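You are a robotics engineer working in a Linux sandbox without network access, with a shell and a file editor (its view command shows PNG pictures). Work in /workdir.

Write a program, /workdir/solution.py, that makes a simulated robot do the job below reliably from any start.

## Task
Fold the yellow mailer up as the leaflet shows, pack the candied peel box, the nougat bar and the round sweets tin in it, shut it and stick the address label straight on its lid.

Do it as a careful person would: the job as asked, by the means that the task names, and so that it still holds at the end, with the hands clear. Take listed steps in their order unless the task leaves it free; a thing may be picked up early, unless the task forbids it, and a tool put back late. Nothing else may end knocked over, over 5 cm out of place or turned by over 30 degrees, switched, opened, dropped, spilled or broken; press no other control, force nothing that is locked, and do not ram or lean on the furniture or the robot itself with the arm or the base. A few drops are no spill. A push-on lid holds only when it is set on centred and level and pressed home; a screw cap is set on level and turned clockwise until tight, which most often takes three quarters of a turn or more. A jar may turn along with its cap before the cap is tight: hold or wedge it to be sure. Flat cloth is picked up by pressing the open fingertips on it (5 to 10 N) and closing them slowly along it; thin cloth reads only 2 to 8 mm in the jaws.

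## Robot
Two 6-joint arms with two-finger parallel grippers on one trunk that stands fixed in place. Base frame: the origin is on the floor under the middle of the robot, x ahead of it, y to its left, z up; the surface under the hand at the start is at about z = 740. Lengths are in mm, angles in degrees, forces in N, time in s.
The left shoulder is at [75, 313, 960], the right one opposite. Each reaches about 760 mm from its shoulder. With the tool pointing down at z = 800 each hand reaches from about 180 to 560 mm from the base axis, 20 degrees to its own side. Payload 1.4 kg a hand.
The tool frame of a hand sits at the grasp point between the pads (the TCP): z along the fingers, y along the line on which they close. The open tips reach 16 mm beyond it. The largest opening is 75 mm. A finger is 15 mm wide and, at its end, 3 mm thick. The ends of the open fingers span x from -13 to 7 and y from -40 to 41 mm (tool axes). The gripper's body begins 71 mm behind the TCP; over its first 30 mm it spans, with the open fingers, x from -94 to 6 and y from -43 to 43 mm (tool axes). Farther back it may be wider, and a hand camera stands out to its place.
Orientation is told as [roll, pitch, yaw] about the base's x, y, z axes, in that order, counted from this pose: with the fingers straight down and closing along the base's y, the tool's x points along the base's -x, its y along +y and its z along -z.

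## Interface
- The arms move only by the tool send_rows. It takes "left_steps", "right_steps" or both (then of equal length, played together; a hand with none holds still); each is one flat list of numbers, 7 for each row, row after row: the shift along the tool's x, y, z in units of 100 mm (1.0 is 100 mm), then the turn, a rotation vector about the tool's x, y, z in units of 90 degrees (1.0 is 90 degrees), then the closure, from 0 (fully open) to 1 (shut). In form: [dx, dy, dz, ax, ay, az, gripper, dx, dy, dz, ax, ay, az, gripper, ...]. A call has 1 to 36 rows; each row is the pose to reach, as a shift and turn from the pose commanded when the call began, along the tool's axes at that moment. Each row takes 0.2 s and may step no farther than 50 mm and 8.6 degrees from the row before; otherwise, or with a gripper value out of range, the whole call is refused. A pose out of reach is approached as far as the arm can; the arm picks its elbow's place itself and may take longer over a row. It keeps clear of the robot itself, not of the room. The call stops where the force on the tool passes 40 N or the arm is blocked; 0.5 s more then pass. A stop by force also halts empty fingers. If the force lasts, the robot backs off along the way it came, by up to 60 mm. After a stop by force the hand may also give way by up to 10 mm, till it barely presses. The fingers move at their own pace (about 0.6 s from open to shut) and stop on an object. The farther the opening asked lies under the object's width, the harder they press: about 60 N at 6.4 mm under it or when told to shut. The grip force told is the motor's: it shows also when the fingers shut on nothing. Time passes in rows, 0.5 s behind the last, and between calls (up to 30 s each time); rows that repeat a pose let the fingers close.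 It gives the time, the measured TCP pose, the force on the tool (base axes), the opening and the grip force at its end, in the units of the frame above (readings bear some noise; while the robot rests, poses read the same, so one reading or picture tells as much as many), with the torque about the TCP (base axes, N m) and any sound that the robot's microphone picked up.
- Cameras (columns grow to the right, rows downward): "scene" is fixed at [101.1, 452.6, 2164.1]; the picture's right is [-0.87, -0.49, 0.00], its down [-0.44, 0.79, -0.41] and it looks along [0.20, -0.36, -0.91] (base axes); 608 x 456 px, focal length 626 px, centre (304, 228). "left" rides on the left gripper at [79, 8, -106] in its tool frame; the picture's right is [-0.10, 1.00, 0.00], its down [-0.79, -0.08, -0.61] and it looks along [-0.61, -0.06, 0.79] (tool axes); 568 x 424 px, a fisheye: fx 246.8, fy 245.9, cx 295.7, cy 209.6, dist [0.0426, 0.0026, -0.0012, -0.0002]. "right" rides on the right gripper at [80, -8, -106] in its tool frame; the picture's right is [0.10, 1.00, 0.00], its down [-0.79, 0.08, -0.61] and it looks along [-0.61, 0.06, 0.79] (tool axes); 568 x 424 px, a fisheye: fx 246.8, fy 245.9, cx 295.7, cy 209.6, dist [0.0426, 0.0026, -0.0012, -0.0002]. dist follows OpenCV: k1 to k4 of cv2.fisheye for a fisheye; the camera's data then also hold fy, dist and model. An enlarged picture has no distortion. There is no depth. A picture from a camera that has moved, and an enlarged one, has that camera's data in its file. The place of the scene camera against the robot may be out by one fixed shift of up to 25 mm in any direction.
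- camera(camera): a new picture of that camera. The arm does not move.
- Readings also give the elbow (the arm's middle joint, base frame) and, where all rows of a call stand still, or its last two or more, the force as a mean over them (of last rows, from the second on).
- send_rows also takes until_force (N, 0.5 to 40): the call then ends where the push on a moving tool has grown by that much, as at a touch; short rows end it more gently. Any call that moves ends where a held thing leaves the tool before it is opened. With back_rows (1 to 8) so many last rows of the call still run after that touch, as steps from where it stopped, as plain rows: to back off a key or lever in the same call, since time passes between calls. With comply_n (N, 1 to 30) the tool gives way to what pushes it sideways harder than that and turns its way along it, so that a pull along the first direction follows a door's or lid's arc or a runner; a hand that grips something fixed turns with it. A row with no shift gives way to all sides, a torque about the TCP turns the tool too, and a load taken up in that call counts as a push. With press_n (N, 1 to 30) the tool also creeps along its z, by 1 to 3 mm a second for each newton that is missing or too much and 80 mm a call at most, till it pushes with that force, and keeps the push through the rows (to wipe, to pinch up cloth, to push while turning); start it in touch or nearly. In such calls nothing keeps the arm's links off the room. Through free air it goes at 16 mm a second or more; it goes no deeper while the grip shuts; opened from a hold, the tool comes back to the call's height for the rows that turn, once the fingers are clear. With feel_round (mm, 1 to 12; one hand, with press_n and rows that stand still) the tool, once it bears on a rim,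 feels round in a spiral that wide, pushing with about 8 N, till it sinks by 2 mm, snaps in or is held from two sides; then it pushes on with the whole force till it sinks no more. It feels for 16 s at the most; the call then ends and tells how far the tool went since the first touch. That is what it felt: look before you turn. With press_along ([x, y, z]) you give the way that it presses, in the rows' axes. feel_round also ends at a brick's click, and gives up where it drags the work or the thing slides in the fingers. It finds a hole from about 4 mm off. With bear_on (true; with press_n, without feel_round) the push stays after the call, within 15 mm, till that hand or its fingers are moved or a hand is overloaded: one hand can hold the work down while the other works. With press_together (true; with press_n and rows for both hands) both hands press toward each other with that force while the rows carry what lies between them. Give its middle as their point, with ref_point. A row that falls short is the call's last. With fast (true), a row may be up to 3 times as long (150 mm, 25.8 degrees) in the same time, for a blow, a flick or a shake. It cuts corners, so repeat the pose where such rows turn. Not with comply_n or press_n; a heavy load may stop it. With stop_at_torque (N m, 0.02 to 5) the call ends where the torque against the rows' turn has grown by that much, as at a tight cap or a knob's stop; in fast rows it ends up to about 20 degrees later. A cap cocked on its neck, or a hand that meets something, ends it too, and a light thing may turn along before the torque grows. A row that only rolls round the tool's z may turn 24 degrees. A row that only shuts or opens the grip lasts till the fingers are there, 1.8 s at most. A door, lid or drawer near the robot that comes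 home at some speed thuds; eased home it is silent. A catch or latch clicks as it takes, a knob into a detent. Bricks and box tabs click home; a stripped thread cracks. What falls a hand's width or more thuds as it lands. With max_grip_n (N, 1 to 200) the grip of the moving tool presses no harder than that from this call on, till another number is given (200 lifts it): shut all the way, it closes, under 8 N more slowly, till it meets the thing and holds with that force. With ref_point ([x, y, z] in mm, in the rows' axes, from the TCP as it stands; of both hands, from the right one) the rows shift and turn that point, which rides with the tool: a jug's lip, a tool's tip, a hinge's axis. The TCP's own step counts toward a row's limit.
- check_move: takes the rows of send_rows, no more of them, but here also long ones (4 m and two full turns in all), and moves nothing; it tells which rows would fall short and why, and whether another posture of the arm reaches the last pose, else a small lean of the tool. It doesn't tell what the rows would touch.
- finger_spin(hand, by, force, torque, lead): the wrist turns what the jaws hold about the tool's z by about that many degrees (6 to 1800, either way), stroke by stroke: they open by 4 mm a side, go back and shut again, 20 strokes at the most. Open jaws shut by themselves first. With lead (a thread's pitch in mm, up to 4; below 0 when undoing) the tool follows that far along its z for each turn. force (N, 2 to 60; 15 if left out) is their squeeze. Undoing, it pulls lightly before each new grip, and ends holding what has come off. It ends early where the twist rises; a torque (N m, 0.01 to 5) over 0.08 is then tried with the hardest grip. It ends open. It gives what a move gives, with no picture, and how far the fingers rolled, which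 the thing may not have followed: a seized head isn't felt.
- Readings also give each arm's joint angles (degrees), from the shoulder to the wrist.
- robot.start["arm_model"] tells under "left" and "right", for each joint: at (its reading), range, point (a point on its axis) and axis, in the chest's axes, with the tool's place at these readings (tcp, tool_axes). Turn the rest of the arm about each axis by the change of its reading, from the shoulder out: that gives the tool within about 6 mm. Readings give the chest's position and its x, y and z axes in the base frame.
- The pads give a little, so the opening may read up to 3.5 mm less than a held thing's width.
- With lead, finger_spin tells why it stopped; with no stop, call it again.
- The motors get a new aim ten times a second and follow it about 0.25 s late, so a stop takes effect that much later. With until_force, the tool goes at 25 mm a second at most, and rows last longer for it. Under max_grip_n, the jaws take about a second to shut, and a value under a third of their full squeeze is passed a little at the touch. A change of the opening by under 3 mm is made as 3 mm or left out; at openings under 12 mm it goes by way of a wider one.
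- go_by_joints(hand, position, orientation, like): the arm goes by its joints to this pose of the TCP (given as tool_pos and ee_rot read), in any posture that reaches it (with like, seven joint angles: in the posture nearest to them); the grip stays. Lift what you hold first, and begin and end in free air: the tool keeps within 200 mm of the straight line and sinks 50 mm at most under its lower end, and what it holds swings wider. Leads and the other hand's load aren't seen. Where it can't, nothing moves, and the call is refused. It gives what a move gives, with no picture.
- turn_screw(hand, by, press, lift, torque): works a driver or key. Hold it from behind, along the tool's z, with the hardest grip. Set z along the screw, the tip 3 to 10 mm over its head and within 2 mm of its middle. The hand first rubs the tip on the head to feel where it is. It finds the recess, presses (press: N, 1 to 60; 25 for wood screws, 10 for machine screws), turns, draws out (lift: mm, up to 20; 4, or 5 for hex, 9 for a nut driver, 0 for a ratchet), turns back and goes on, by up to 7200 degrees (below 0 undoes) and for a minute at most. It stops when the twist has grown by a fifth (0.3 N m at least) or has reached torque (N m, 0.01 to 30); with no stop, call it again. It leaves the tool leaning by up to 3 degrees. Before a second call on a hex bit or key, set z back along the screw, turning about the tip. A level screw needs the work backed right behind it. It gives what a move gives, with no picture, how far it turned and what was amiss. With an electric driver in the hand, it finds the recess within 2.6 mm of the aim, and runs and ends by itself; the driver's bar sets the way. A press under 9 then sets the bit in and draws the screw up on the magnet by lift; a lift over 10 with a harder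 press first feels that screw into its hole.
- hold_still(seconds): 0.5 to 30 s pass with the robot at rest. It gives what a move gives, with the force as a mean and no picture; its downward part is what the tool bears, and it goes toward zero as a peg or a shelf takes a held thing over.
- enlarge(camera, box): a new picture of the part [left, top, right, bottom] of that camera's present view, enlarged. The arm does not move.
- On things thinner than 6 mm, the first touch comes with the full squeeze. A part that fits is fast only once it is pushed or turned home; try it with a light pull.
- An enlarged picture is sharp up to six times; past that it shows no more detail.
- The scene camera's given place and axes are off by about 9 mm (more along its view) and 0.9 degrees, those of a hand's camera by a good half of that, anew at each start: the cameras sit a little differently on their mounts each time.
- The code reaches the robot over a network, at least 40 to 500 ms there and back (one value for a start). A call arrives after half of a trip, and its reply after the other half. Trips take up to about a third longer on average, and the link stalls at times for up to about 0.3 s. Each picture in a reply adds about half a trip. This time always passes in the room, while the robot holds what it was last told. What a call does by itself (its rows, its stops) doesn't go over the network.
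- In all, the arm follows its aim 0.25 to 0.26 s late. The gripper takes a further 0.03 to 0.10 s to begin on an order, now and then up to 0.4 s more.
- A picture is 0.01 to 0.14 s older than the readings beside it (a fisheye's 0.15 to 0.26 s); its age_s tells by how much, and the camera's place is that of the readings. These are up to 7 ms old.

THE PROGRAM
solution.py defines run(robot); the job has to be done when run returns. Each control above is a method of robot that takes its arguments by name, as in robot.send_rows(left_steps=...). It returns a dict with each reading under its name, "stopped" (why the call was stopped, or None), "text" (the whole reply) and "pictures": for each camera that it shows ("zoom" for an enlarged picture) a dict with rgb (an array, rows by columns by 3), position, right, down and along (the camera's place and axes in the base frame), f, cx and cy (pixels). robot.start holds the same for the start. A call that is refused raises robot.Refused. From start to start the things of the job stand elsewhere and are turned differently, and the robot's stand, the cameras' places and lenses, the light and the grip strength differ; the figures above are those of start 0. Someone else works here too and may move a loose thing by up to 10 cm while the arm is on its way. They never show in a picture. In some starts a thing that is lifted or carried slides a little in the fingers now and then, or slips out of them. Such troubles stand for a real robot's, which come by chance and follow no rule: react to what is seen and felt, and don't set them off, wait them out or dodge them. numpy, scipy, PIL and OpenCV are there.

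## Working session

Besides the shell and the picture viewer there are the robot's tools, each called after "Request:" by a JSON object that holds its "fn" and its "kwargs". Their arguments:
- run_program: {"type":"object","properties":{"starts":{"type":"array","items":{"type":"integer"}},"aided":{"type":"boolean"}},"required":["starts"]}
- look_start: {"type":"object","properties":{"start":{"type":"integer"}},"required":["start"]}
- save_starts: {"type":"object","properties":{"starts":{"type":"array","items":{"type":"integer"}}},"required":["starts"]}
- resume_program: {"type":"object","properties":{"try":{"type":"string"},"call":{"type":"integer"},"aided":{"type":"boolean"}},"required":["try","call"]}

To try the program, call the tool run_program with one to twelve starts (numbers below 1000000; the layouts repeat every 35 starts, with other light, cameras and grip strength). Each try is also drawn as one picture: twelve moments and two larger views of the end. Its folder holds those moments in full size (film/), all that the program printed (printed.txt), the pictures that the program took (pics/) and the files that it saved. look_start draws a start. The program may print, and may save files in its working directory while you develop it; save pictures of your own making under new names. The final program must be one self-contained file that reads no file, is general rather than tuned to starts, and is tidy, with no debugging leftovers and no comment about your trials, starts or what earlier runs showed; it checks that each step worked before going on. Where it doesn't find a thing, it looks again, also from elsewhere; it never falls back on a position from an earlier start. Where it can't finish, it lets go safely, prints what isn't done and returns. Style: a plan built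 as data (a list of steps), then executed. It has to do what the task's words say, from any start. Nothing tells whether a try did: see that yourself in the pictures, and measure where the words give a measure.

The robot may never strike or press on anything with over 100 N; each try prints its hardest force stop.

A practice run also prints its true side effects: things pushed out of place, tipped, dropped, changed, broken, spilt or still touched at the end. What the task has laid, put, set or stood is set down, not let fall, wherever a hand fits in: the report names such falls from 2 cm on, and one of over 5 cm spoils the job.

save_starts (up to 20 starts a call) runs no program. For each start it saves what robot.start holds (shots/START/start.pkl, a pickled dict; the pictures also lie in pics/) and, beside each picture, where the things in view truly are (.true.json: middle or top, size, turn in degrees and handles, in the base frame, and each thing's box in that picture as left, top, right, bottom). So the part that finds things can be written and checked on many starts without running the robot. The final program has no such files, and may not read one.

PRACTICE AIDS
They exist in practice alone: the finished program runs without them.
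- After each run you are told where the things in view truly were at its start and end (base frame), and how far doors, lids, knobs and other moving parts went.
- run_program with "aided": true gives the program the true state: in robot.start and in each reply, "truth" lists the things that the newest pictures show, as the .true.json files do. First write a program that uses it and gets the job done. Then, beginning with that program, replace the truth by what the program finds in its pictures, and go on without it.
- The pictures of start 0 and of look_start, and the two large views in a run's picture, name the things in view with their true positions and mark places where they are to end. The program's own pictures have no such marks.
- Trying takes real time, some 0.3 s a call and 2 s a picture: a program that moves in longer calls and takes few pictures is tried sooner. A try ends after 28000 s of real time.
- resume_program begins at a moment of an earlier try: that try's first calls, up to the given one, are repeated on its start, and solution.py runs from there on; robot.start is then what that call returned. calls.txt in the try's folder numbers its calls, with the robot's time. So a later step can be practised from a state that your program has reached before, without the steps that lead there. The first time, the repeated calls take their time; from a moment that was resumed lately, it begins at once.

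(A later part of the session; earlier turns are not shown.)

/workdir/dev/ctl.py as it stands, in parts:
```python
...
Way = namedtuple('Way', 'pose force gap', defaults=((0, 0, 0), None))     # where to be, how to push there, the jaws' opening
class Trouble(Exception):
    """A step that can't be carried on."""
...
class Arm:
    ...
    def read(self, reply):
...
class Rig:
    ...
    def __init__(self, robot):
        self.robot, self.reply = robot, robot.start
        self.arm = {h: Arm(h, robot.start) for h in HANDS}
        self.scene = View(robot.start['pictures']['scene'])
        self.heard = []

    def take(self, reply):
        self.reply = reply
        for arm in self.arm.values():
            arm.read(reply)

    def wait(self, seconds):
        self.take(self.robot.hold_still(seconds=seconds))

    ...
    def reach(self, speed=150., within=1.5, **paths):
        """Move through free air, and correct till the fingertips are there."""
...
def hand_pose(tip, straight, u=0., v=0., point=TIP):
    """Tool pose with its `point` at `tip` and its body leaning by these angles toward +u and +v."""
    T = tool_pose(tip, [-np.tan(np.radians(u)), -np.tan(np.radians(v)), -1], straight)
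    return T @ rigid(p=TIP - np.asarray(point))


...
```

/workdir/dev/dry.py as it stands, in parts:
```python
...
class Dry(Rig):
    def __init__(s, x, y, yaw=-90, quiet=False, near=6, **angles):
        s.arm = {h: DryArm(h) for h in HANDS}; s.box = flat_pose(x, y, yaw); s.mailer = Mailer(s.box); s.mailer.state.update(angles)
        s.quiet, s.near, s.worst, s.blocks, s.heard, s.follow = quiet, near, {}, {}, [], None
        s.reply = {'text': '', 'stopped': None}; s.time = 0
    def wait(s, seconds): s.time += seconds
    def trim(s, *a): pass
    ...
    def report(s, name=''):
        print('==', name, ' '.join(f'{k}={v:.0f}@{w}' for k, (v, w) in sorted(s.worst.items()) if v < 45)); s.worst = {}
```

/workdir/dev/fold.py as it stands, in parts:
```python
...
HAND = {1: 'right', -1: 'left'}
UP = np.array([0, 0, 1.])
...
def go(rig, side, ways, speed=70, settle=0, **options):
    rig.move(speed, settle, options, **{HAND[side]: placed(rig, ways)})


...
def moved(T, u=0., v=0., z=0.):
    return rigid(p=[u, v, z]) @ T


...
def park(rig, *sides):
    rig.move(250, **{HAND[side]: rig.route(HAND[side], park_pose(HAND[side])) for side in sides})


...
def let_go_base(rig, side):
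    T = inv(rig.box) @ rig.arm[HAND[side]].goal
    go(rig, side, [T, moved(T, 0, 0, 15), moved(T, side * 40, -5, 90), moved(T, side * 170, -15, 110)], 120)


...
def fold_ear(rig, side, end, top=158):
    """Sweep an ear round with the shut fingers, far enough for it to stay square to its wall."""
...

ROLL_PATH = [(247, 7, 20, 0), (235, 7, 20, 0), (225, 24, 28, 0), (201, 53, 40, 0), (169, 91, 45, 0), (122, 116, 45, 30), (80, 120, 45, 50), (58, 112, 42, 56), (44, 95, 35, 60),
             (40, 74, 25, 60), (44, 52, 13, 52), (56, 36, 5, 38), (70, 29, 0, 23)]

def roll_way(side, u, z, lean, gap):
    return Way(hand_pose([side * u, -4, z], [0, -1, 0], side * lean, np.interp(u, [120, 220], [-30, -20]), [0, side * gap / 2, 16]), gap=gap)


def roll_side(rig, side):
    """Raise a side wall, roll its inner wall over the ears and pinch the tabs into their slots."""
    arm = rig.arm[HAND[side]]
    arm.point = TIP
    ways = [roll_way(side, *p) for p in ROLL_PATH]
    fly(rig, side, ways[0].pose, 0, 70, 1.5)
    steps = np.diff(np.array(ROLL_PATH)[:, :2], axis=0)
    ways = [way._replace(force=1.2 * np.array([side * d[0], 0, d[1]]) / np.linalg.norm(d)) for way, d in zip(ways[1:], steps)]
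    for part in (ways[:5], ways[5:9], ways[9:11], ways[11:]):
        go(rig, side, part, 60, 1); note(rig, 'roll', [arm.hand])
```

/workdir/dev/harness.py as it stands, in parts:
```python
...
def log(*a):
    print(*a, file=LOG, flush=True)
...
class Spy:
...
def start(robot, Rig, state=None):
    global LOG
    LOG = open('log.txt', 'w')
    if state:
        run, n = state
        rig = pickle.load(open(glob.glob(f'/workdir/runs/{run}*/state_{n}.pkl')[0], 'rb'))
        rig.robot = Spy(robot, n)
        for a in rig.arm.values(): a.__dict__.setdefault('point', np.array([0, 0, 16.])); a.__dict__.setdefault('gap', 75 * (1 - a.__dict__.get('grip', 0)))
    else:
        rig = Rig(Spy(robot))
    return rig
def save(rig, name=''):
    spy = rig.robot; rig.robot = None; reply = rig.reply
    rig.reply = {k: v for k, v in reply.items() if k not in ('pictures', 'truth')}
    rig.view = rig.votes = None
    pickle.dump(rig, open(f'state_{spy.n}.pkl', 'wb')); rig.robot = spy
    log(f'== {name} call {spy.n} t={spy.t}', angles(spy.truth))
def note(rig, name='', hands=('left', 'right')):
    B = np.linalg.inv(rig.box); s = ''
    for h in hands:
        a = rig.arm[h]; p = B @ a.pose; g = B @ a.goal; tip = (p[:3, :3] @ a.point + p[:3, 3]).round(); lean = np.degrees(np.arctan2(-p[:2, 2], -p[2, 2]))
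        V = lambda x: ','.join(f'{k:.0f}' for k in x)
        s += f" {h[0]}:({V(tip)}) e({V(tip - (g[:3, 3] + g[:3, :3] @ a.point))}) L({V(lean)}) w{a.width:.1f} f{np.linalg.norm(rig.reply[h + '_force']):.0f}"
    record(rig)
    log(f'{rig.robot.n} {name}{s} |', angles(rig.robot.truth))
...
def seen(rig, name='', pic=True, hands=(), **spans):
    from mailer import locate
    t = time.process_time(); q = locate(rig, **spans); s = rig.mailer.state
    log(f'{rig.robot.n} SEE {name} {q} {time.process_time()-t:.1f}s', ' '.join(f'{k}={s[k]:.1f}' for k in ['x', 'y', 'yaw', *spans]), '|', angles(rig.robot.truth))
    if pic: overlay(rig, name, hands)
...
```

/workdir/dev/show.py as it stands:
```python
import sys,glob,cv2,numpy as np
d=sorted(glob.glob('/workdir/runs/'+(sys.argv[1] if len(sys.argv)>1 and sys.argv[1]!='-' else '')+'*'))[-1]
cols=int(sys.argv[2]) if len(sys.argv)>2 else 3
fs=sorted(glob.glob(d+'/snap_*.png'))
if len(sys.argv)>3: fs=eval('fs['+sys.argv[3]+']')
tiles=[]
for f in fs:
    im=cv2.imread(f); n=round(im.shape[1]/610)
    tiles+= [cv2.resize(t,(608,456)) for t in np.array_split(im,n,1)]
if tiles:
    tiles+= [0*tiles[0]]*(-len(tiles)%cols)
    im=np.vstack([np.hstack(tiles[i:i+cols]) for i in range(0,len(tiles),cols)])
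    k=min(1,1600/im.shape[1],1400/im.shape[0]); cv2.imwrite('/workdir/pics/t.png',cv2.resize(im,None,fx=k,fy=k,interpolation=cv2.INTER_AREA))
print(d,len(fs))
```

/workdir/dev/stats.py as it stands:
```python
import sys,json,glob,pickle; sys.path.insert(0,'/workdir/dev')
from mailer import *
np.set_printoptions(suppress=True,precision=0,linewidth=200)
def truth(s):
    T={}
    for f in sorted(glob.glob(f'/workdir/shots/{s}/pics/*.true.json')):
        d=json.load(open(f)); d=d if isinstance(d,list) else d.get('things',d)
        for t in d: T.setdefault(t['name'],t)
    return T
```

View /workdir/pics/t.png

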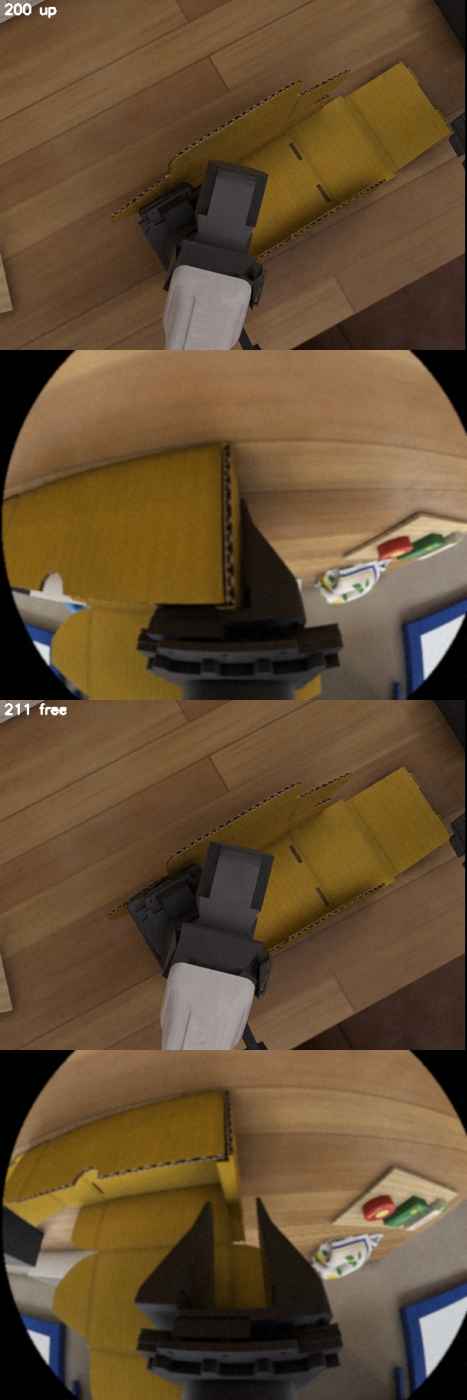

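```bash
cd /workdir && python3 - <<'E'
import re
s=open('dev/ctl.py').read()
s=s.replace("""        self.heard = []
""","""        self.clicks = 0
""")
s=s.replace("""        self.reply = reply
        for arm in self.arm.values():
            arm.read(reply)
""","""        self.reply = reply
        self.clicks += sum(line.count('click') for line in reply['text'].splitlines() if line.startswith('heard'))
        for arm in self.arm.values():
            arm.read(reply)
""")
open('dev/ctl.py','w').write(s)
s=open('dev/harness.py').read()
s=s.replace("        rig.robot = Spy(robot, n)\n","        rig.robot = Spy(robot, n); rig.__dict__.setdefault('clicks', 0)\n")
open('dev/harness.py','w').write(s)
s=open('dev/dry.py').read()
s=s.replace("s.time = 0\n","s.time = 0; s.clicks = 0\n").replace("def wait(s, seconds): s.time += seconds","def wait(s, seconds): s.time += seconds; s.clicks += 2")
open('dev/dry.py','w').write(s)
s=open('dev/fold.py').read()
s+='''

PALM = np.array([6, 0, -60.])


def wall_pose(side, z):
    """The jaws astride a side wall, with the edge of the palm at this height."""
    return hand_pose([side * 84.5, -41, z], [0, -1, 0], 0, -27, PALM)


def lock_side(rig, side):
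    """Press the rolled wall's top down with the palm till both tabs click into the base."""
    arm, before = rig.arm[HAND[side]], rig.clicks
    press = lambda force, gap: Way(wall_pose(side, 77), -force * UP, gap)
    arm.point = PALM
    go(rig, side, [Way(wall_pose(side, 88), gap=15), press(8, 15)], 30)
    for force in (30, 33, 35):
        go(rig, side, [press(force, 17), press(force, 12)], 30, 2)
        for _ in range(3):
            locked = rig.clicks >= before + 2
            rig.wait(5); note(rig, f'press {force}', [arm.hand])
            if locked:
                return go(rig, side, [press(3, 12)], 30)
    raise Trouble('the tabs of a side wall did not click into the base')


def grip_wall(rig, side, force=14):
    """From astride a locked side wall: grip it and hold the box down."""
    go(rig, side, [Way(wall_pose(side, 76), -3 * UP, 0)], 30, 5, max_grip_n=20)
    go(rig, side, [Way(wall_pose(side, 76), -force * UP)], 30)


def drag(rig, side, x, y, yaw=-90):
    """Slide the box to this pose by the side wall that the hand grips."""
    go(rig, side, [wall_pose(side, 76)], 30)
    rig.mailer.state.update(x=x, y=y, yaw=yaw)
    rig.box = rig.mailer.pose
    rig.reach(60, 3, **{HAND[side]: rig.box @ wall_pose(side, 76)})
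    go(rig, side, [Way(wall_pose(side, 76), -14 * UP)], 30, 1)


def let_go_wall(rig, side):
    go(rig, side, [wall_pose(side, 77)], 30)
    go(rig, side, [Way(wall_pose(side, 78), gap=34)], 30, 2, max_grip_n=200)
    go(rig, side, [wall_pose(side, 110), moved(wall_pose(side, 165), 0, -15)], 110)
'''
open('dev/fold.py','w').write(s)
E
cat > /tmp/a.py <<'E'
import sys; sys.path.insert(0,'/workdir/dev')
from dry import *
from fold import *
for x,y in ((400,-40),(400,60),(400,140),(400,190),(380,190)):
    r=Dry(x,y,near=4,quiet=y!=60,B=90,F=90,lO=90,lT=90,lI=90,lfe=90,lbe=90,rI=18)
    r.arm['left'].goal=r.box@wall_pose(-1,76); r.arm['left'].gap=9.4
    st=r.mailer.state
    try:
        fold_ear(r,1,-1); st['rfe']=90; fold_ear(r,1,1); st['rbe']=90; r.report((x,y,'ears'))
        r.quiet=True; roll_side(r,1); lock_side(r,1); r.report('roll')
    except Trouble as e: print(e)
E
python3 /tmp/a.py
python3 - <<'E'
import sys; sys.path.insert(0,'/workdir/dev')
from stats import *
import numpy as np
for s in range(20):
    t=truth(s)
    if not isinstance(t,dict): t={k['name']:k for k in t}
    f=lambda n:(','.join('%d'%v for v in (t[n].get('centre') or t[n].get('middle'))[:2])+',%d'%t[n].get('yaw',0)) if n in t else '-'
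    print(s,[f(n) for n in ('yellow mailer','nougat bar','candied peel box','round sweets tin','address label')])
print(sorted(t)); print(t['address label'], t['nougat bar'], t['round sweets tin'])
E
```

```text
== (400, -40, 'ears') mr=15@fold_ear:204 table=27@fold_ear:207
== roll mr=24@roll_side:245 table=24@roll_side:245
fold_ear:205 r-rfe:-1[2-2/3]z-5
fold_ear:207 r-rfe:-1[0-1/3]z4
fold_ear:207 r-rfe:1[1-1/2]z-50 r-rW:1[1-1/2]z-60
fold_ear:207 r-rfe:-1[0-1/2]z-38 r-rW:1[0-0/2]z-60 r-F:-1[1-1/2]z-23
fold_ear:209 r-rfe:-0[0-0/7]z-50 r-rW:-0[0-0/7]z-60
fold_ear:207 r-rbe:-1[0-2/3]z1
fold_ear:207 r-rbe:-1[0-3/4]z-14
fold_ear:207 r-rbe:-1[0-3/4]z-20 r-rW:-0[1-3/4]z-60
fold_ear:207 r-rbe:-1[0-1/2]z-26 r-rW:-1[0-1/2]z-68 r-B:2[1-1/2]z-8 r-rfe:4[1-1/2]z-41
fold_ear:209 r-rbe:-1[0-3/9]z-17 r-rW:-0[0-2/9]z-60
== (400, 60, 'ears') mr=15@fold_ear:204 table=27@fold_ear:207
== roll mr=27@roll_side:245 table=24@roll_side:241
== (400, 140, 'ears') mr=16@fold_ear:204 table=27@fold_ear:207
== roll mr=33@roll_side:245 table=24@roll_side:241
== (400, 190, 'ears') mr=16@fold_ear:204 table=27@fold_ear:207
== roll mr=37@roll_side:245 table=24@roll_side:241
== (380, 190, 'ears') mr=16@fold_ear:204 table=27@fold_ear:207
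== roll mr=32@roll_side:245 table=24@roll_side:241
0 ['423,-44,-100', '547,262,-168', '534,341,-175', '522,420,-171', '373,-462,-88']
1 ['364,-58,-70', '467,317,-121', '401,362,-128', '335,407,-124', '409,-397,-105']
2 ['426,-100,-74', '540,419,-15', '516,342,-22', '492,266,-18', '364,-429,-81']
3 ['444,-46,-58', '339,335,111', '415,360,104', '491,385,108', '469,-386,-90']
4 ['312,138,-106', '378,520,-89', '298,523,-96', '218,526,-92', '332,-235,-85']
5 ['391,70,-109', '496,504,-16', '471,428,-23', '446,352,-19', '383,-334,-84']
6 ['356,56,-71', '366,359,102', '445,373,95', '524,386,99', '416,-367,-83']
7 ['415,-40,-110', '504,326,-92', '424,333,-99', '344,341,-95', '446,-431,-78']
8 ['415,-6,-105', '596,287,-129', '537,341,-136', '478,395,-132', '448,-449,-55']
9 ['435,34,-83', '515,396,-103', '438,418,-110', '361,440,-106', '381,-294,-79']
10 ['404,-48,-58', '449,236,-157', '423,312,-164', '396,387,-160', '345,-496,-62']
11 ['340,60,-68', '350,459,114', '425,488,107', '500,516,111', '335,-306,-115']
12 ['369,-47,-120', '436,254,-178', '438,334,175', '440,414,179', '327,-414,-68']
13 ['372,76,-75', '501,502,-55', '433,459,-62', '365,417,-58', '346,-302,-90']
14 ['435,-54,-87', '556,408,-12', '536,330,-19', '516,253,-15', '438,-421,-90']
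15 ['365,0,-78', '414,422,15', '430,344,8', '446,266,12', '343,-397,-119']
16 ['357,28,-124', '469,412,-73', '391,392,-80', '314,373,-76', '276,-376,-100']
17 ['339,13,-68', '430,346,-102', '352,367,-109', '275,388,-105', '287,-336,-120']
18 ['387,-3,-113', '257,342,109', '334,364,102', '411,386,106', '371,-424,-82']
19 ['382,-4,-62', '301,386,122', '371,425,115', '441,464,119', '437,-338,-95']
['address label', 'candied peel box', 'label feeder', 'nougat bar', 'order board', 'round sweets tin', 'yellow mailer', 'yellow mailer inside', 'yellow mailer left back ear', 'yellow mailer left front ear', 'yellow mailer left inner wall', 'yellow mailer left lid wing', 'yellow mailer left outer wall', 'yellow mailer left wall top', 'yellow mailer right front ear', 'yellow mailer right inner wall']
{'name': 'address label', 'centre': [437.0, -338.0, 815.0], 'size': [60.0, 80.0, 0.0], 'yaw': -95.0, 'tilt': 0, 'foot_top_z': [814.0, 816.0], 'box': [30, 203, 61, 231]} {'name': 'nougat bar', 'centre': [301.0, 386.0, 757.0], 'size': [100.0, 34.0, 17.0], 'yaw': 122.0, 'tilt': 0, 'foot_top_z': [749.0, 766.0], 'box': [349, 55, 428, 122]} {'name': 'round sweets tin', 'centre': [441.0, 464.0, 757.0], 'size': [53.0, 53.0, 17.0], 'yaw': 119.0, 'tilt': 0, 'foot_top_z': [749.0, 766.0], 'box': [405, 152, 436, 184]}
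```

```bash
cd /workdir && cat > solution.py <<'E'
import sys; sys.path.insert(0,'/workdir/dev')
from fold import *
from harness import *
def run(robot):
    rig=start(robot,Rig,('039',189))
    try:
        st=rig.mailer.state; st.update(F=88,B=88,lO=90,lT=90,lI=90,lfe=90,lbe=90,rI=19)
        grip_wall(rig,-1); note(rig,'grip')
        let_go_base(rig,1); 
        drag(rig,-1,400,10); note(rig,'dragged')
        seen(rig,'dragged',F=4,B=4,rI=8)
        fold_ear(rig,1,-1); st['rfe']=90
        fold_ear(rig,1,1); st['rbe']=90
        park(rig,1); seen(rig,'ears',F=4,B=4,rI=8); save(rig)
        roll_side(rig,1); lock_side(rig,1); st.update(rO=90,rT=90,rI=90,F=90,B=90); save(rig)
        let_go_wall(rig,1); park(rig,1); let_go_wall(rig,-1); park(rig,-1)
        seen(rig,'box',lid=5,tuck=8,lW=15,rW=15); save(rig)
    except Exception:
        log(traceback.format_exc())
E
```

```text
(no output)
```

Request:
{"fn": "resume_program", "kwargs": {"try": "039_start14", "call": 189, "aided": true}}

```text
start 14: the program ran to its end; ended at 627 s after 45 calls; force stops 2, the hardest at 42 N; side effects: parcel right side is still touched; parcel right roll is still touched; parcel right inner is still touched; parcel left side is still touched; parcel left inner is still touched; parcel left roll is still touched; picture: runs/040_start14/film.png
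truly, at the start (base frame, mm): yellow mailer middle [435.0, -54.0, 741.0], turned -87.0 degrees; candied peel box middle [536.0, 330.0, 757.0], turned -19.0 degrees; yellow mailer inside top [439.0, -54.0, 743.0], turned -87.0 degrees; nougat bar middle [556.0, 408.0, 757.0], turned -12.0 degrees; round sweets tin middle [516.0, 253.0, 757.0], turned -15.0 degrees; address label middle [438.0, -421.0, 815.0], turned -90.0 degrees; yellow mailer right front ear middle [352.0, -168.0, 741.0], turned to -0.0 degrees (shut 90.0, open 0.0); yellow mailer front wall middle [345.0, -59.0, 741.0], turned to 0.0 degrees (shut 90.0, open 0.0); yellow mailer right outer wall middle [442.0, -179.0, 741.0], turned to -0.0 degrees (shut 90.0, open 0.0); yellow mailer right wall top middle [444.0, -219.0, 741.0], turned to 0.0 degrees (shut 90.0, open 0.0); yellow mailer left front ear middle [340.0, 50.0, 741.0], turned to -0.0 degrees (shut 90.0, open 0.0); yellow mailer right inner wall middle [446.0, -258.0, 741.0], turned to 0.0 degrees (shut 90.0, open 0.0); yellow mailer right back ear middle [530.0, -158.0, 741.0], turned to 0.0 degrees (shut 90.0, open 0.0); yellow mailer back wall middle [525.0, -49.0, 741.0], turned to -0.0 degrees (shut 90.0, open 0.0); yellow mailer left outer wall middle [428.0, 70.0, 741.0], turned to -0.0 degrees (shut 90.0, open 0.0); yellow mailer left wall top middle [426.0, 110.0, 741.0], turned to 0.0 degrees (shut 90.0, open 0.0)
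truly, at the end (base frame, mm): yellow mailer middle [417.0, 26.0, 741.0], turned -83.0 degrees; candied peel box middle [536.0, 330.0, 757.0], turned -19.0 degrees; yellow mailer inside top [421.0, 26.0, 743.0], turned -83.0 degrees; nougat bar middle [556.0, 408.0, 757.0], turned -12.0 degrees; round sweets tin middle [516.0, 253.0, 757.0], turned -15.0 degrees; address label middle [438.0, -421.0, 815.0], turned -90.0 degrees; yellow mailer right wall top middle [427.0, -61.0, 818.0], turned to 9.2 degrees (shut 90.0, open 0.0); yellow mailer left outer wall middle [407.0, 114.0, 778.0], turned to 89.9 degrees (shut 90.0, open 0.0); yellow mailer left inner wall middle [408.0, 107.0, 779.0], turned to 90.7 degrees (shut 90.0, open 0.0); yellow mailer left front ear middle [377.0, 107.0, 777.0], turned to 89.5 degrees (shut 90.0, open 0.0); yellow mailer right inner wall middle [424.0, -29.0, 803.0], turned to 110.7 degrees (shut 90.0, open 0.0); yellow mailer left back ear middle [439.0, 114.0, 777.0], turned to 89.5 degrees (shut 90.0, open 0.0); yellow mailer right outer wall middle [427.0, -62.0, 778.0], turned to 90.3 degrees (shut 90.0, open 0.0); yellow mailer left wall top middle [408.0, 110.0, 815.0], turned to 89.7 degrees (shut 90.0, open 0.0); yellow mailer right front ear middle [396.0, -61.0, 777.0], turned to 92.1 degrees (shut 90.0, open 0.0); yellow mailer right back ear middle [458.0, -55.0, 777.0], turned to 90.0 degrees (shut 90.0, open 0.0)
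truly, parts that move: yellow mailer right front ear turns from 90 (shut) to 0 (open) degrees: -0 at the start, -1.2 to 161.6 on the way, 92.1 at the end; yellow mailer front wall turns from 90 (shut) to 0 (open) degrees: 0 at the start, 0 to 88.6 on the way, 88.6 at the end; yellow mailer right outer wall turns from 90 (shut) to 0 (open) degrees: -0 at the start, -0 to 90.4 on the way, 90.3 at the end; yellow mailer right wall top turns from 90 (shut) to 0 (open) degrees: 0 at the start, 0 to 13.9 on the way, 9.2 at the end; yellow mailer left front ear turns from 90 (shut) to 0 (open) degrees: -0 at the start, -0 to 90.1 on the way, 89.5 at the end; yellow mailer right inner wall turns from 90 (shut) to 0 (open) degrees: 0 at the start, 0 to 110.7 on the way, 110.7 at the end; yellow mailer right back ear turns from 90 (shut) to 0 (open) degrees: 0 at the start, -1 to 148.5 on the way, 90 at the end; yellow mailer back wall turns from 90 (shut) to 0 (open) degrees: -0 at the start, -0 to 87.8 on the way, 87.8 at the end
```

```bash
cd /workdir; cat $(ls -d runs/* | tail -1)/log.txt | sed 's/lI=9. lO=90 lT=[89]. lbe=90 lfe=90//' | cut -c1-250; python3 dev/show.py - 3
```

```text
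191 grip l:(-83,-41,76) e(2,-0,0) L(-1,-27) w8.6 f9 r:(48,4,3) e(-3,-1,2) L(36,-7) w29.6 f30 | B=87 F=88 box=407,-55,-87,t0 lI=91 lO=90 lT=89 lfe=90
198 dragged l:(-85,-40,76) e(-0,1,0) L(0,-27) w8.6 f12 r:(289,-10,103) e(1,-8,-8) L(34,-3) w30.0 f3 | B=87 F=88 box=406,13,-89,t0 lI=91 lO=90 lT=89 lfe=90 rI=20
199 SEE dragged (106, 225) 0.2s x=404.7 y=9.2 yaw=-90.6 F=90.9 B=86.6 rI=11.5 | B=87 F=88 box=406,13,-89,t0 lI=91 lO=90 lT=89 lfe=90 rI=20
205 ear 40 r:(111,-43,24) e(-3,-6,-2) L(50,-11) w0.0 f3 | F=89 box=408,14,-88,t0 lI=91 lO=90 lT=89 lfe=90 rI=20 rfe=38
206 ear 80 r:(95,-29,26) e(-2,-5,-1) L(49,-17) w0.0 f3 | F=89 box=408,14,-88,t0 lI=91 lO=90 lT=89 lfe=90 rI=20 rfe=71
207 ear 120 r:(74,-27,25) e(-1,-2,-2) L(49,-19) w0.0 f4 | B=88 F=89 box=408,14,-88,t0 lI=91 lO=90 lT=89 lfe=90 rfe=122
208 ear 158 r:(54,-39,21) e(-1,-2,-0) L(49,-20) w0.0 f4 | B=88 F=89 box=407,14,-89,t0 lI=91 lO=90 lT=89 lfe=90 rfe=162
209 ear top r:(54,-38,21) e(-1,-1,-0) L(49,-20) w0.0 f4 | B=88 F=89 box=407,14,-89,t0 lI=91 lO=90 lT=89 lfe=90 rfe=162
210 ear off r:(171,13,86) e(-4,13,1) L(49,-10) w0.0 f2 | B=88 F=89 box=407,15,-89,t0 lI=91 lO=90 lT=89 lfe=90 rI=20
216 ear 40 r:(114,31,23) e(0,-8,-5) L(50,-3) w0.0 f4 | F=89 box=407,15,-89,t0 lI=91 lO=90 lT=89 lfe=90 rI=20 rbe=46 rfe=92
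217 ear 80 r:(96,21,27) e(-1,-5,-2) L(48,-21) w0.0 f4 | F=89 box=407,15,-89,t0 lI=91 lO=90 lT=89 lfe=90 rI=20 rbe=75 rfe=92
218 ear 120 r:(75,26,26) e(0,-1,-3) L(44,-34) w0.0 f3 | B=88 F=89 box=407,15,-89,t0 lI=91 lO=90 lT=89 lfe=90 rbe=111 rfe=92
219 ear 158 r:(58,34,17) e(3,-4,-6) L(40,-37) w0.0 f4 | B=88 F=89 box=408,15,-88,t0 lI=91 lO=90 lT=89 lfe=90 rbe=147 rfe=92
220 ear top r:(58,36,17) e(3,-2,-6) L(40,-37) w0.0 f4 | B=88 F=89 box=409,16,-88,t0 lI=91 lO=90 lT=89 lfe=90 rbe=148 rfe=92
221 ear off r:(175,3,83) e(0,3,-2) L(49,-7) w0.0 f3 | B=88 F=89 box=409,16,-88,t0 lI=91 lO=90 lT=89 lfe=90 rI=20
223 SEE ears (194, 276) 0.2s x=401.3 y=11.2 yaw=-88.2 F=87.3 B=85.8 rI=26.5 | B=88 F=89 box=409,16,-88,t0 lI=91 lO=90 lT=89 lfe=90 rbe=84 rfe=92
==  call 223 t=598.2 B=88 F=89 box=409,16,-88,t0 lI=91 lO=90 lT=89 lfe=90 rbe=84 rfe=92
227 roll r:(131,-1,111) e(-2,3,6) L(47,-30) w30.0 f3 | F=89 box=408,16,-88,t0 lI=91 lO=90 lT=89 lfe=90 rI=48 rO=52 rT=9.4 rfe=92
228 roll r:(59,7,90) e(-8,11,29) L(30,-33) w58.9 f23 | box=411,19,-86,t0 lI=91 lO=90 lT=90 lfe=90 rI=55 rO=90 rT=12 rbe=91 rfe=92
229 roll r:(61,18,78) e(-14,22,44) L(9,-36) w38.2 f24 | box=417,26,-84,t0 lI=91 lO=90 lT=90 lfe=90 rI=81 rO=90 rT=14 rbe=91 rfe=92
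230 roll r:(68,19,75) e(-14,23,46) L(2,-36) w22.6 f25 | box=417,26,-83,t0 lI=91 lO=90 lT=90 lfe=90 rI=98 rO=90 rT=13 rbe=90 rfe=92
   !231 send_rows stopped in row 4 (right hand): the force on the tool passed its limit at 40 N (the readings are from after the stop); the commanded pose is now the measured one []
   !233 send_rows stopped in row 23 (right hand): the force on the tool passed its limit at 42 N (the readings are from after the stop); the commanded pose is now the measured one []
Traceback (most recent call last):
  File "solution.py", line 15, in run
    roll_side(rig,1); lock_side(rig,1); st.update(rO=90,rT=90,rI=90,F=90,B=90); save(rig)
                      ~~~~~~~~~^^^^^^^
  File "/workdir/dev/fold.py", line 263, in lock_side
    go(rig, side, [Way(wall_pose(side, 88), gap=15), press(8, 15)], 30)
    ~~^^^^^^^^^^^^^^^^^^^^^^^^^^^^^^^^^^^^^^^^^^^^^^^^^^^^^^^^^^^^^^^^^
  File "/workdir/dev/fold.py", line 15, in go
    rig.move(speed, settle, options, **{HAND[side]: placed(rig, ways)})
    ~~~~~~~~^^^^^^^^^^^^^^^^^^^^^^^^^^^^^^^^^^^^^^^^^^^^^^^^^^^^^^^^^^^
  File "/workdir/dev/ctl.py", line 161, in move
    self.move(min(speed, 100) / 2 if blocked else speed, settle, options, again - (3 if blocked else 1), **rest)
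    ~~~~~~~~~^^^^^^^^^^^^^^^^^^^^^^^^^^^^^^^^^^^^^^^^^^^^^^^^^^^^^^^^^^^^^^^^^^^^^^^^^^^^^^^^^^^^^^^^^^^^^^^^^^^
  File "/workdir/dev/ctl.py", line 163, in move
    raise Trouble('a hand met something in its way')
ctl.Trouble: a hand met something in its way

/workdir/runs/040_start14 2
```

View /workdir/pics/t.png

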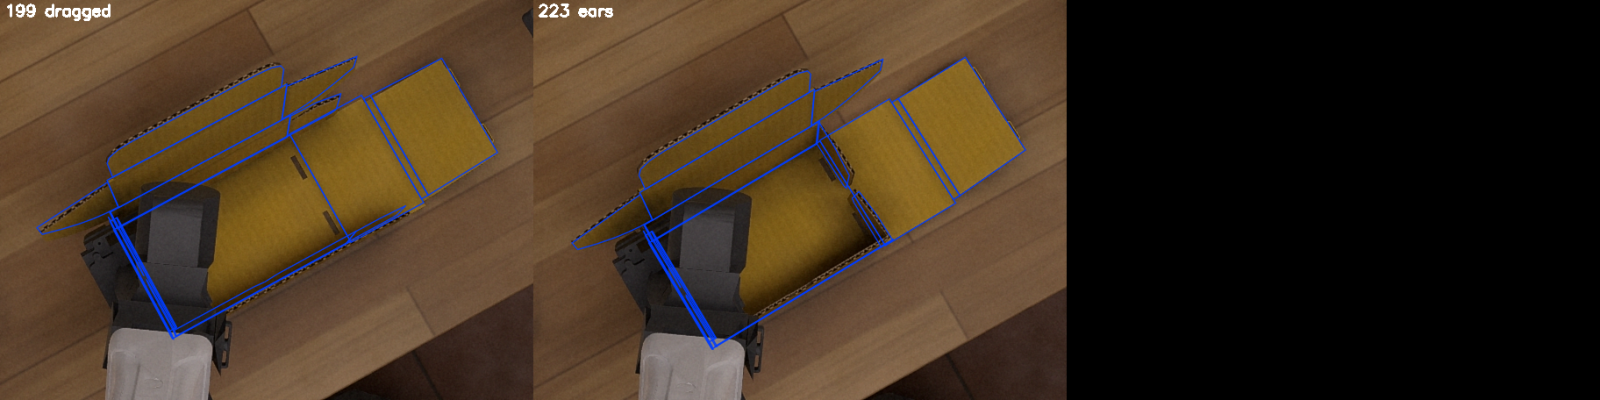

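View /workdir/runs/040_start14/film.png

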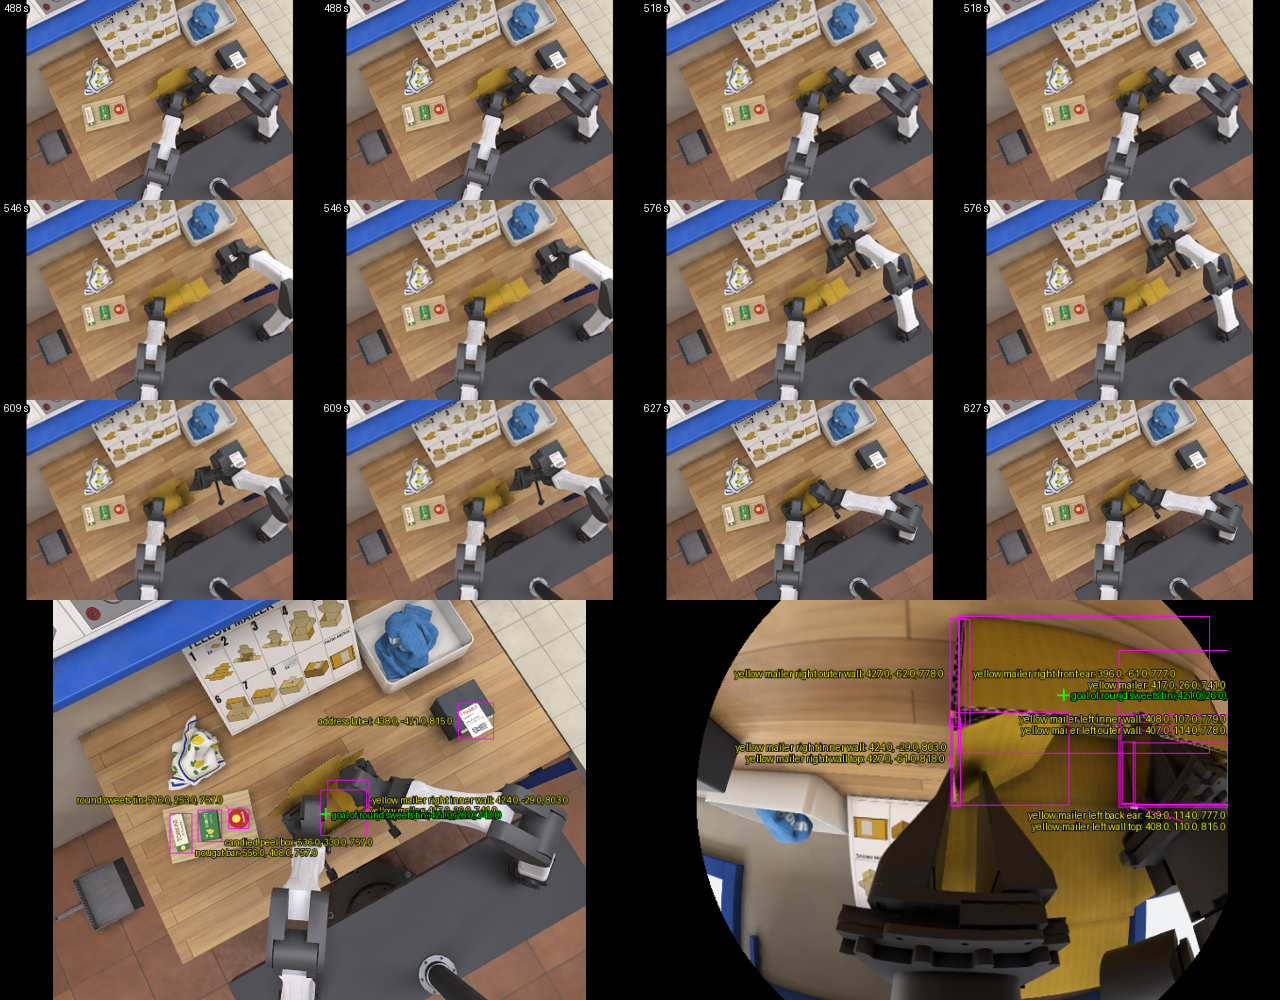

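```bash
cd /workdir && ls runs/040_start14/film; cat > /tmp/a.py <<'E'
import sys; sys.path.insert(0,'/workdir/dev')
from dry import *
from fold import *
r=Dry(401,11,near=8,B=88,F=89,lO=90,lT=90,lI=90,lfe=90,lbe=90,rfe=90,rbe=90)
r.arm['left'].goal=r.box@wall_pose(-1,76); r.arm['left'].gap=9.4
for k in ('rO','rT','rI'): r.mailer.state[k]={'rO':-90}.get(k,0)
roll_side(r,1); r.report()
print(r.worst)
E
python3 /tmp/a.py
```

```text
00_488s.png
01_488s.png
02_518s.png
03_518s.png
04_546s.png
05_546s.png
06_576s.png
07_576s.png
08_609s.png
09_609s.png
10_627s.png
11_627s.png
roll_side:245 r-rfe:6[6-9/10]z16
roll_side:245 r-rfe:7[0-5/6]z16
roll_side:245 r-rfe:7[0-1/2]z-23 r-rbe:7[0-1/2]z1
==  mr=15@roll_side:241 table=24@roll_side:241
{}
```

```bash
cd /workdir && python3 - <<'E'
s=open('dev/fold.py').read()
a=s.index('ROLL_PATH = '); b=s.index('def roll_way')
s=s[:a]+'''ROLL_PATH = [(247, 7, 20, 0), (235, 7, 20, 0), (225, 24, 28, 0), (201, 53, 40, 0), (169, 91, 45, 20), (122, 113, 48, 60), (85, 113, 48, 75), (62, 107, 48, 75),
             (46, 96, 42, 74), (39, 75, 30, 67), (44, 52, 15, 55), (56, 36, 5, 39), (70, 29, 0, 23)]


'''+s[b:]
s=s.replace("for part in (ways[:5], ways[5:9], ways[9:11], ways[11:]):","for part in (ways[:5], ways[5:7], ways[7:9], ways[9:11], ways[11:]):")
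open('dev/fold.py','w').write(s)
E
cat > /tmp/a.py <<'E'
import sys; sys.path.insert(0,'/workdir/dev')
from dry import *
from fold import *
for y in (-80,11,140):
  for s in (1,-1):
    r=Dry(401,y,near=6,quiet=y!=11,B=88,F=89,lO=90,lT=90,lI=90,lfe=90,lbe=90,rfe=90,rbe=90)
    r.mailer.state['rO' if s>0 else 'lO']=-90
    if s>0: r.arm['left'].goal=r.box@wall_pose(-1,76); r.arm['left'].gap=9.4
    else: r.arm['right'].goal=r.box@hand_pose([50,4,1],[1,0,0],35,-7,[6,0,16]);r.arm['right'].gap=30
    roll_side(r,s); r.report((y,s))
E
python3 /tmp/a.py
cat > solution.py <<'E'
import sys; sys.path.insert(0,'/workdir/dev')
from fold import *
from harness import *
def run(robot):
    rig=start(robot,Rig,('040',223))
    try:
        st=rig.mailer.state
        roll_side(rig,1); lock_side(rig,1); st.update(rO=90,rT=90,rI=90,F=90,B=90); save(rig)
        let_go_wall(rig,1); park(rig,1); let_go_wall(rig,-1); park(rig,-1)
        seen(rig,'box',lid=5,tuck=8,lW=15,rW=15); save(rig)
    except Exception:
        log(traceback.format_exc())
E
```

```text
== (-80, 1) mr=15@roll_side:241 table=24@roll_side:241
== (-80, -1) arms=41@roll_side:245 ml=15@roll_side:241 table=24@roll_side:245
== (11, 1) mr=15@roll_side:241 table=24@roll_side:241
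== (11, -1) arms=41@roll_side:245 ml=15@roll_side:241 table=24@roll_side:241
== (140, 1) mr=15@roll_side:241 table=24@roll_side:241
== (140, -1) arms=41@roll_side:245 ml=15@roll_side:241 table=24@roll_side:241
```

Request:
{"fn": "resume_program", "kwargs": {"try": "040_start14", "call": 223, "aided": true}}

```text
start 14: the program ran to its end; ended at 684 s after 25 calls; force stops 0; side effects: parcel right side is still touched; parcel left side is still touched; parcel left inner is still touched; parcel right roll is still touched; parcel left roll is still touched; picture: runs/041_start14/film.png
truly, at the start (base frame, mm): yellow mailer middle [435.0, -54.0, 741.0], turned -87.0 degrees; candied peel box middle [536.0, 330.0, 757.0], turned -19.0 degrees; yellow mailer inside top [439.0, -54.0, 743.0], turned -87.0 degrees; nougat bar middle [556.0, 408.0, 757.0], turned -12.0 degrees; round sweets tin middle [516.0, 253.0, 757.0], turned -15.0 degrees; address label middle [438.0, -421.0, 815.0], turned -90.0 degrees; yellow mailer right front ear middle [352.0, -168.0, 741.0], turned to -0.0 degrees (shut 90.0, open 0.0); yellow mailer front wall middle [345.0, -59.0, 741.0], turned to 0.0 degrees (shut 90.0, open 0.0); yellow mailer right outer wall middle [442.0, -179.0, 741.0], turned to -0.0 degrees (shut 90.0, open 0.0); yellow mailer right wall top middle [444.0, -219.0, 741.0], turned to 0.0 degrees (shut 90.0, open 0.0); yellow mailer left front ear middle [340.0, 50.0, 741.0], turned to -0.0 degrees (shut 90.0, open 0.0); yellow mailer right inner wall middle [446.0, -258.0, 741.0], turned to 0.0 degrees (shut 90.0, open 0.0); yellow mailer right back ear middle [530.0, -158.0, 741.0], turned to 0.0 degrees (shut 90.0, open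 0.0); yellow mailer back wall middle [525.0, -49.0, 741.0], turned to -0.0 degrees (shut 90.0, open 0.0); yellow mailer left outer wall middle [428.0, 70.0, 741.0], turned to -0.0 degrees (shut 90.0, open 0.0); yellow mailer left wall top middle [426.0, 110.0, 741.0], turned to 0.0 degrees (shut 90.0, open 0.0)
truly, at the end (base frame, mm): yellow mailer middle [409.0, 16.0, 741.0], turned -88.0 degrees; candied peel box middle [536.0, 330.0, 757.0], turned -19.0 degrees; yellow mailer inside top [413.0, 16.0, 743.0], turned -88.0 degrees; nougat bar middle [556.0, 408.0, 757.0], turned -12.0 degrees; round sweets tin middle [516.0, 253.0, 757.0], turned -15.0 degrees; address label middle [438.0, -421.0, 815.0], turned -90.0 degrees; yellow mailer right outer wall middle [412.0, -73.0, 778.0], turned to 89.9 degrees (shut 90.0, open 0.0); yellow mailer left outer wall middle [405.0, 104.0, 778.0], turned to 89.9 degrees (shut 90.0, open 0.0); yellow mailer left inner wall middle [405.0, 98.0, 779.0], turned to 91.0 degrees (shut 90.0, open 0.0); yellow mailer right inner wall middle [412.0, -65.0, 781.0], turned to 108.6 degrees (shut 90.0, open 0.0); yellow mailer right front ear middle [381.0, -70.0, 777.0], turned to 89.5 degrees (shut 90.0, open 0.0); yellow mailer left front ear middle [375.0, 100.0, 777.0], turned to 89.5 degrees (shut 90.0, open 0.0); yellow mailer right back ear middle [443.0, -68.0, 777.0], turned to 89.5 degrees (shut 90.0, open 0.0); yellow mailer right wall top middle [412.0, -69.0, 816.0], turned to 69.9 degrees (shut 90.0, open 0.0); yellow mailer left wall top middle [405.0, 101.0, 815.0], turned to 89.5 degrees (shut 90.0, open 0.0); yellow mailer front wall middle [354.0, 14.0, 778.0], turned to 88.7 degrees (shut 90.0, open 0.0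)
truly, parts that move: yellow mailer right front ear turns from 90 (shut) to 0 (open) degrees: -0 at the start, -1.1 to 161.6 on the way, 89.5 at the end; yellow mailer front wall turns from 90 (shut) to 0 (open) degrees: 0 at the start, 0 to 88.7 on the way, 88.7 at the end; yellow mailer right outer wall turns from 90 (shut) to 0 (open) degrees: -0 at the start, -0 to 90.4 on the way, 89.9 at the end; yellow mailer right wall top turns from 90 (shut) to 0 (open) degrees: 0 at the start, 0 to 69.9 on the way, 69.9 at the end; yellow mailer left front ear turns from 90 (shut) to 0 (open) degrees: -0 at the start, -0 to 89.5 on the way, 89.5 at the end; yellow mailer right inner wall turns from 90 (shut) to 0 (open) degrees: 0 at the start, 0 to 134.1 on the way, 108.6 at the end; yellow mailer right back ear turns from 90 (shut) to 0 (open) degrees: 0 at the start, -1 to 148.5 on the way, 89.5 at the end; yellow mailer back wall turns from 90 (shut) to 0 (open) degrees: -0 at the start, -0 to 87.8 on the way, 87.8 at the end
```

```bash
cd /workdir; cat $(ls -d runs/* | tail -1)/log.txt | sed 's/lI=9. lO=90 lT=[89].//; s/lbe=90//;s/lfe=90//' | cut -c1-250; python3 dev/show.py - 3
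```

```text
227 roll r:(141,-1,94) e(-1,3,3) L(49,-30) w59.7 f3 | F=89 box=409,16,-88,t0   rI=48 rO=52 rT=9.4 rfe=92
228 roll r:(83,-2,87) e(-4,2,8) L(50,-31) w74.9 f3 | box=408,16,-88,t0   rI=52 rO=80 rT=10 rbe=88 rfe=92
229 roll r:(64,-4,60) e(-4,-0,2) L(32,-30) w67.1 f1 | F=89 box=408,16,-88,t0   rI=87 rO=89 rT=14 rbe=89 rfe=92
230 roll r:(71,-1,37) e(-4,3,3) L(7,-30) w39.4 f3 | F=89 box=408,16,-88,t0   rI=134 rO=89 rT=10 rbe=89 rfe=89
   !231 send_rows stopped in row 3 (right hand): the held thing left the tool; the commanded pose is now the measured one []
233 roll r:(77,-1,35) e(-4,3,6) L(1,-30) w21.8 f5 | F=89 box=408,16,-88,t0   rI=132 rO=90 rT=30 rbe=90 rfe=90
   !234 send_rows stopped in row 4 (right hand): the held thing left the tool; the commanded pose is now the measured one []
238 press 30 r:(80,-43,74) e(-4,-2,-3) L(1,-27) w10.9 f32 | F=89 box=409,16,-88,t0   rI=109 rO=90 rT=69 rbe=90 rfe=90
239 press 30 r:(80,-43,74) e(-4,-2,-3) L(1,-27) w10.5 f33 | F=89 box=409,16,-88,t0   rI=110 rO=90 rT=69 rbe=90 rfe=90
240 press 30 r:(80,-43,74) e(-4,-2,-3) L(1,-27) w10.5 f32 | F=89 box=409,16,-88,t0   rI=110 rO=90 rT=69 rbe=90 rfe=90
242 press 33 r:(80,-42,76) e(-4,-1,-1) L(1,-27) w10.1 f29 | F=89 box=409,16,-88,t0   rI=110 rO=90 rT=69 rbe=90 rfe=90
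243 press 33 r:(79,-42,76) e(-6,-1,-1) L(1,-27) w12.9 f28 | F=89 box=409,16,-88,t0   rI=109 rO=90 rT=70 rbe=90 rfe=90
244 press 33 r:(79,-42,76) e(-6,-1,-1) L(1,-27) w12.9 f28 | F=89 box=409,16,-88,t0   rI=109 rO=90 rT=70 rbe=90 rfe=90
246 press 35 r:(79,-43,75) e(-6,-2,-2) L(1,-27) w12.9 f29 | F=89 box=409,16,-88,t0   rI=109 rO=90 rT=70 rbe=90 rfe=90
247 press 35 r:(79,-43,75) e(-6,-2,-2) L(1,-27) w12.9 f29 | F=89 box=409,16,-88,t0   rI=109 rO=90 rT=70 rbe=90 rfe=90
248 press 35 r:(79,-43,75) e(-6,-2,-2) L(1,-27) w13.3 f28 | F=89 box=409,16,-88,t0   rI=109 rO=90 rT=70 rbe=90 rfe=90
Traceback (most recent call last):
  File "solution.py", line 8, in run
    roll_side(rig,1); lock_side(rig,1); st.update(rO=90,rT=90,rI=90,F=90,B=90); save(rig)
                      ~~~~~~~~~^^^^^^^
  File "/workdir/dev/fold.py", line 271, in lock_side
    raise Trouble('the tabs of a side wall did not click into the base')
ctl.Trouble: the tabs of a side wall did not click into the base

/workdir/runs/041_start14 0
```

View /workdir/pics/t.png

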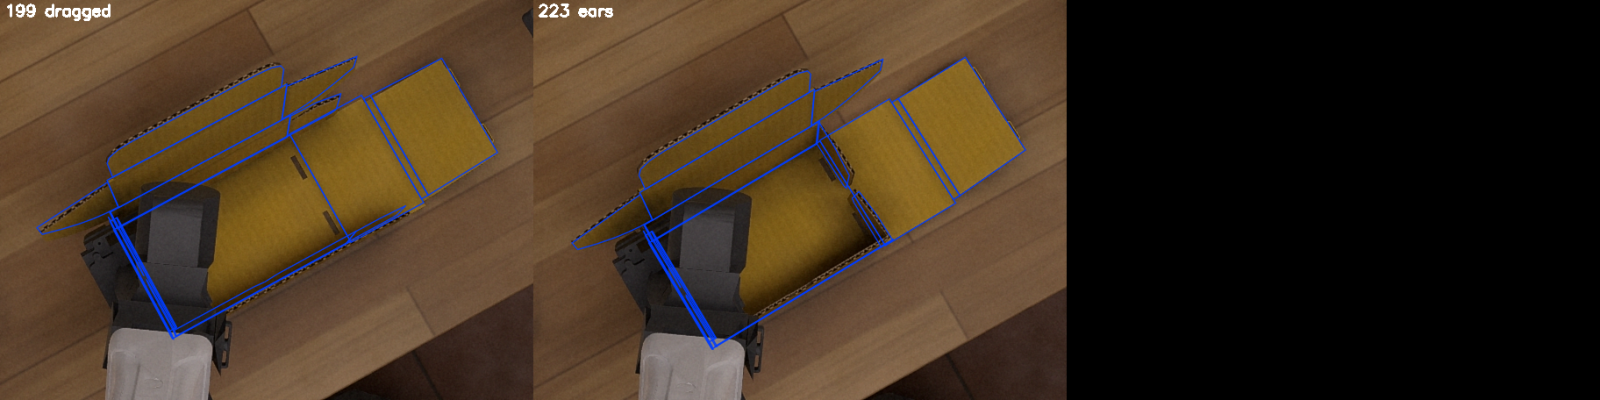

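```bash
cd /workdir && python3 -c "
from PIL import Image
im=Image.open('runs/041_start14/film.png'); print(im.size); im.crop((640,600,1280,1000)).resize((1280,800),Image.LANCZOS).save('pics/t.png')"; tail -30 runs/041_start14/calls.txt | cut -c1-200
```

```text
(1280, 1000)
219 589.0 s send_rows
220 591.9 s hold_still
221 594.7 s send_rows
222 598.2 s send_rows
223 598.6 s enlarge
224 601.5 s send_rows
225 603.6 s send_rows
226 604.9 s send_rows
227 608.6 s send_rows
228 610.7 s send_rows
229 612.8 s send_rows
230 615.3 s send_rows
231 617.3 s send_rows
232 619.0 s send_rows
233 620.3 s send_rows
234 622.5 s send_rows
235 624.2 s send_rows
236 625.7 s send_rows
237 628.2 s send_rows
238 634.0 s hold_still
239 640.0 s hold_still
240 645.8 s hold_still
241 647.3 s send_rows
242 653.2 s hold_still
243 659.1 s hold_still
244 665.0 s hold_still
245 666.5 s send_rows
246 672.4 s hold_still
247 678.3 s hold_still
248 684.1 s hold_still
```

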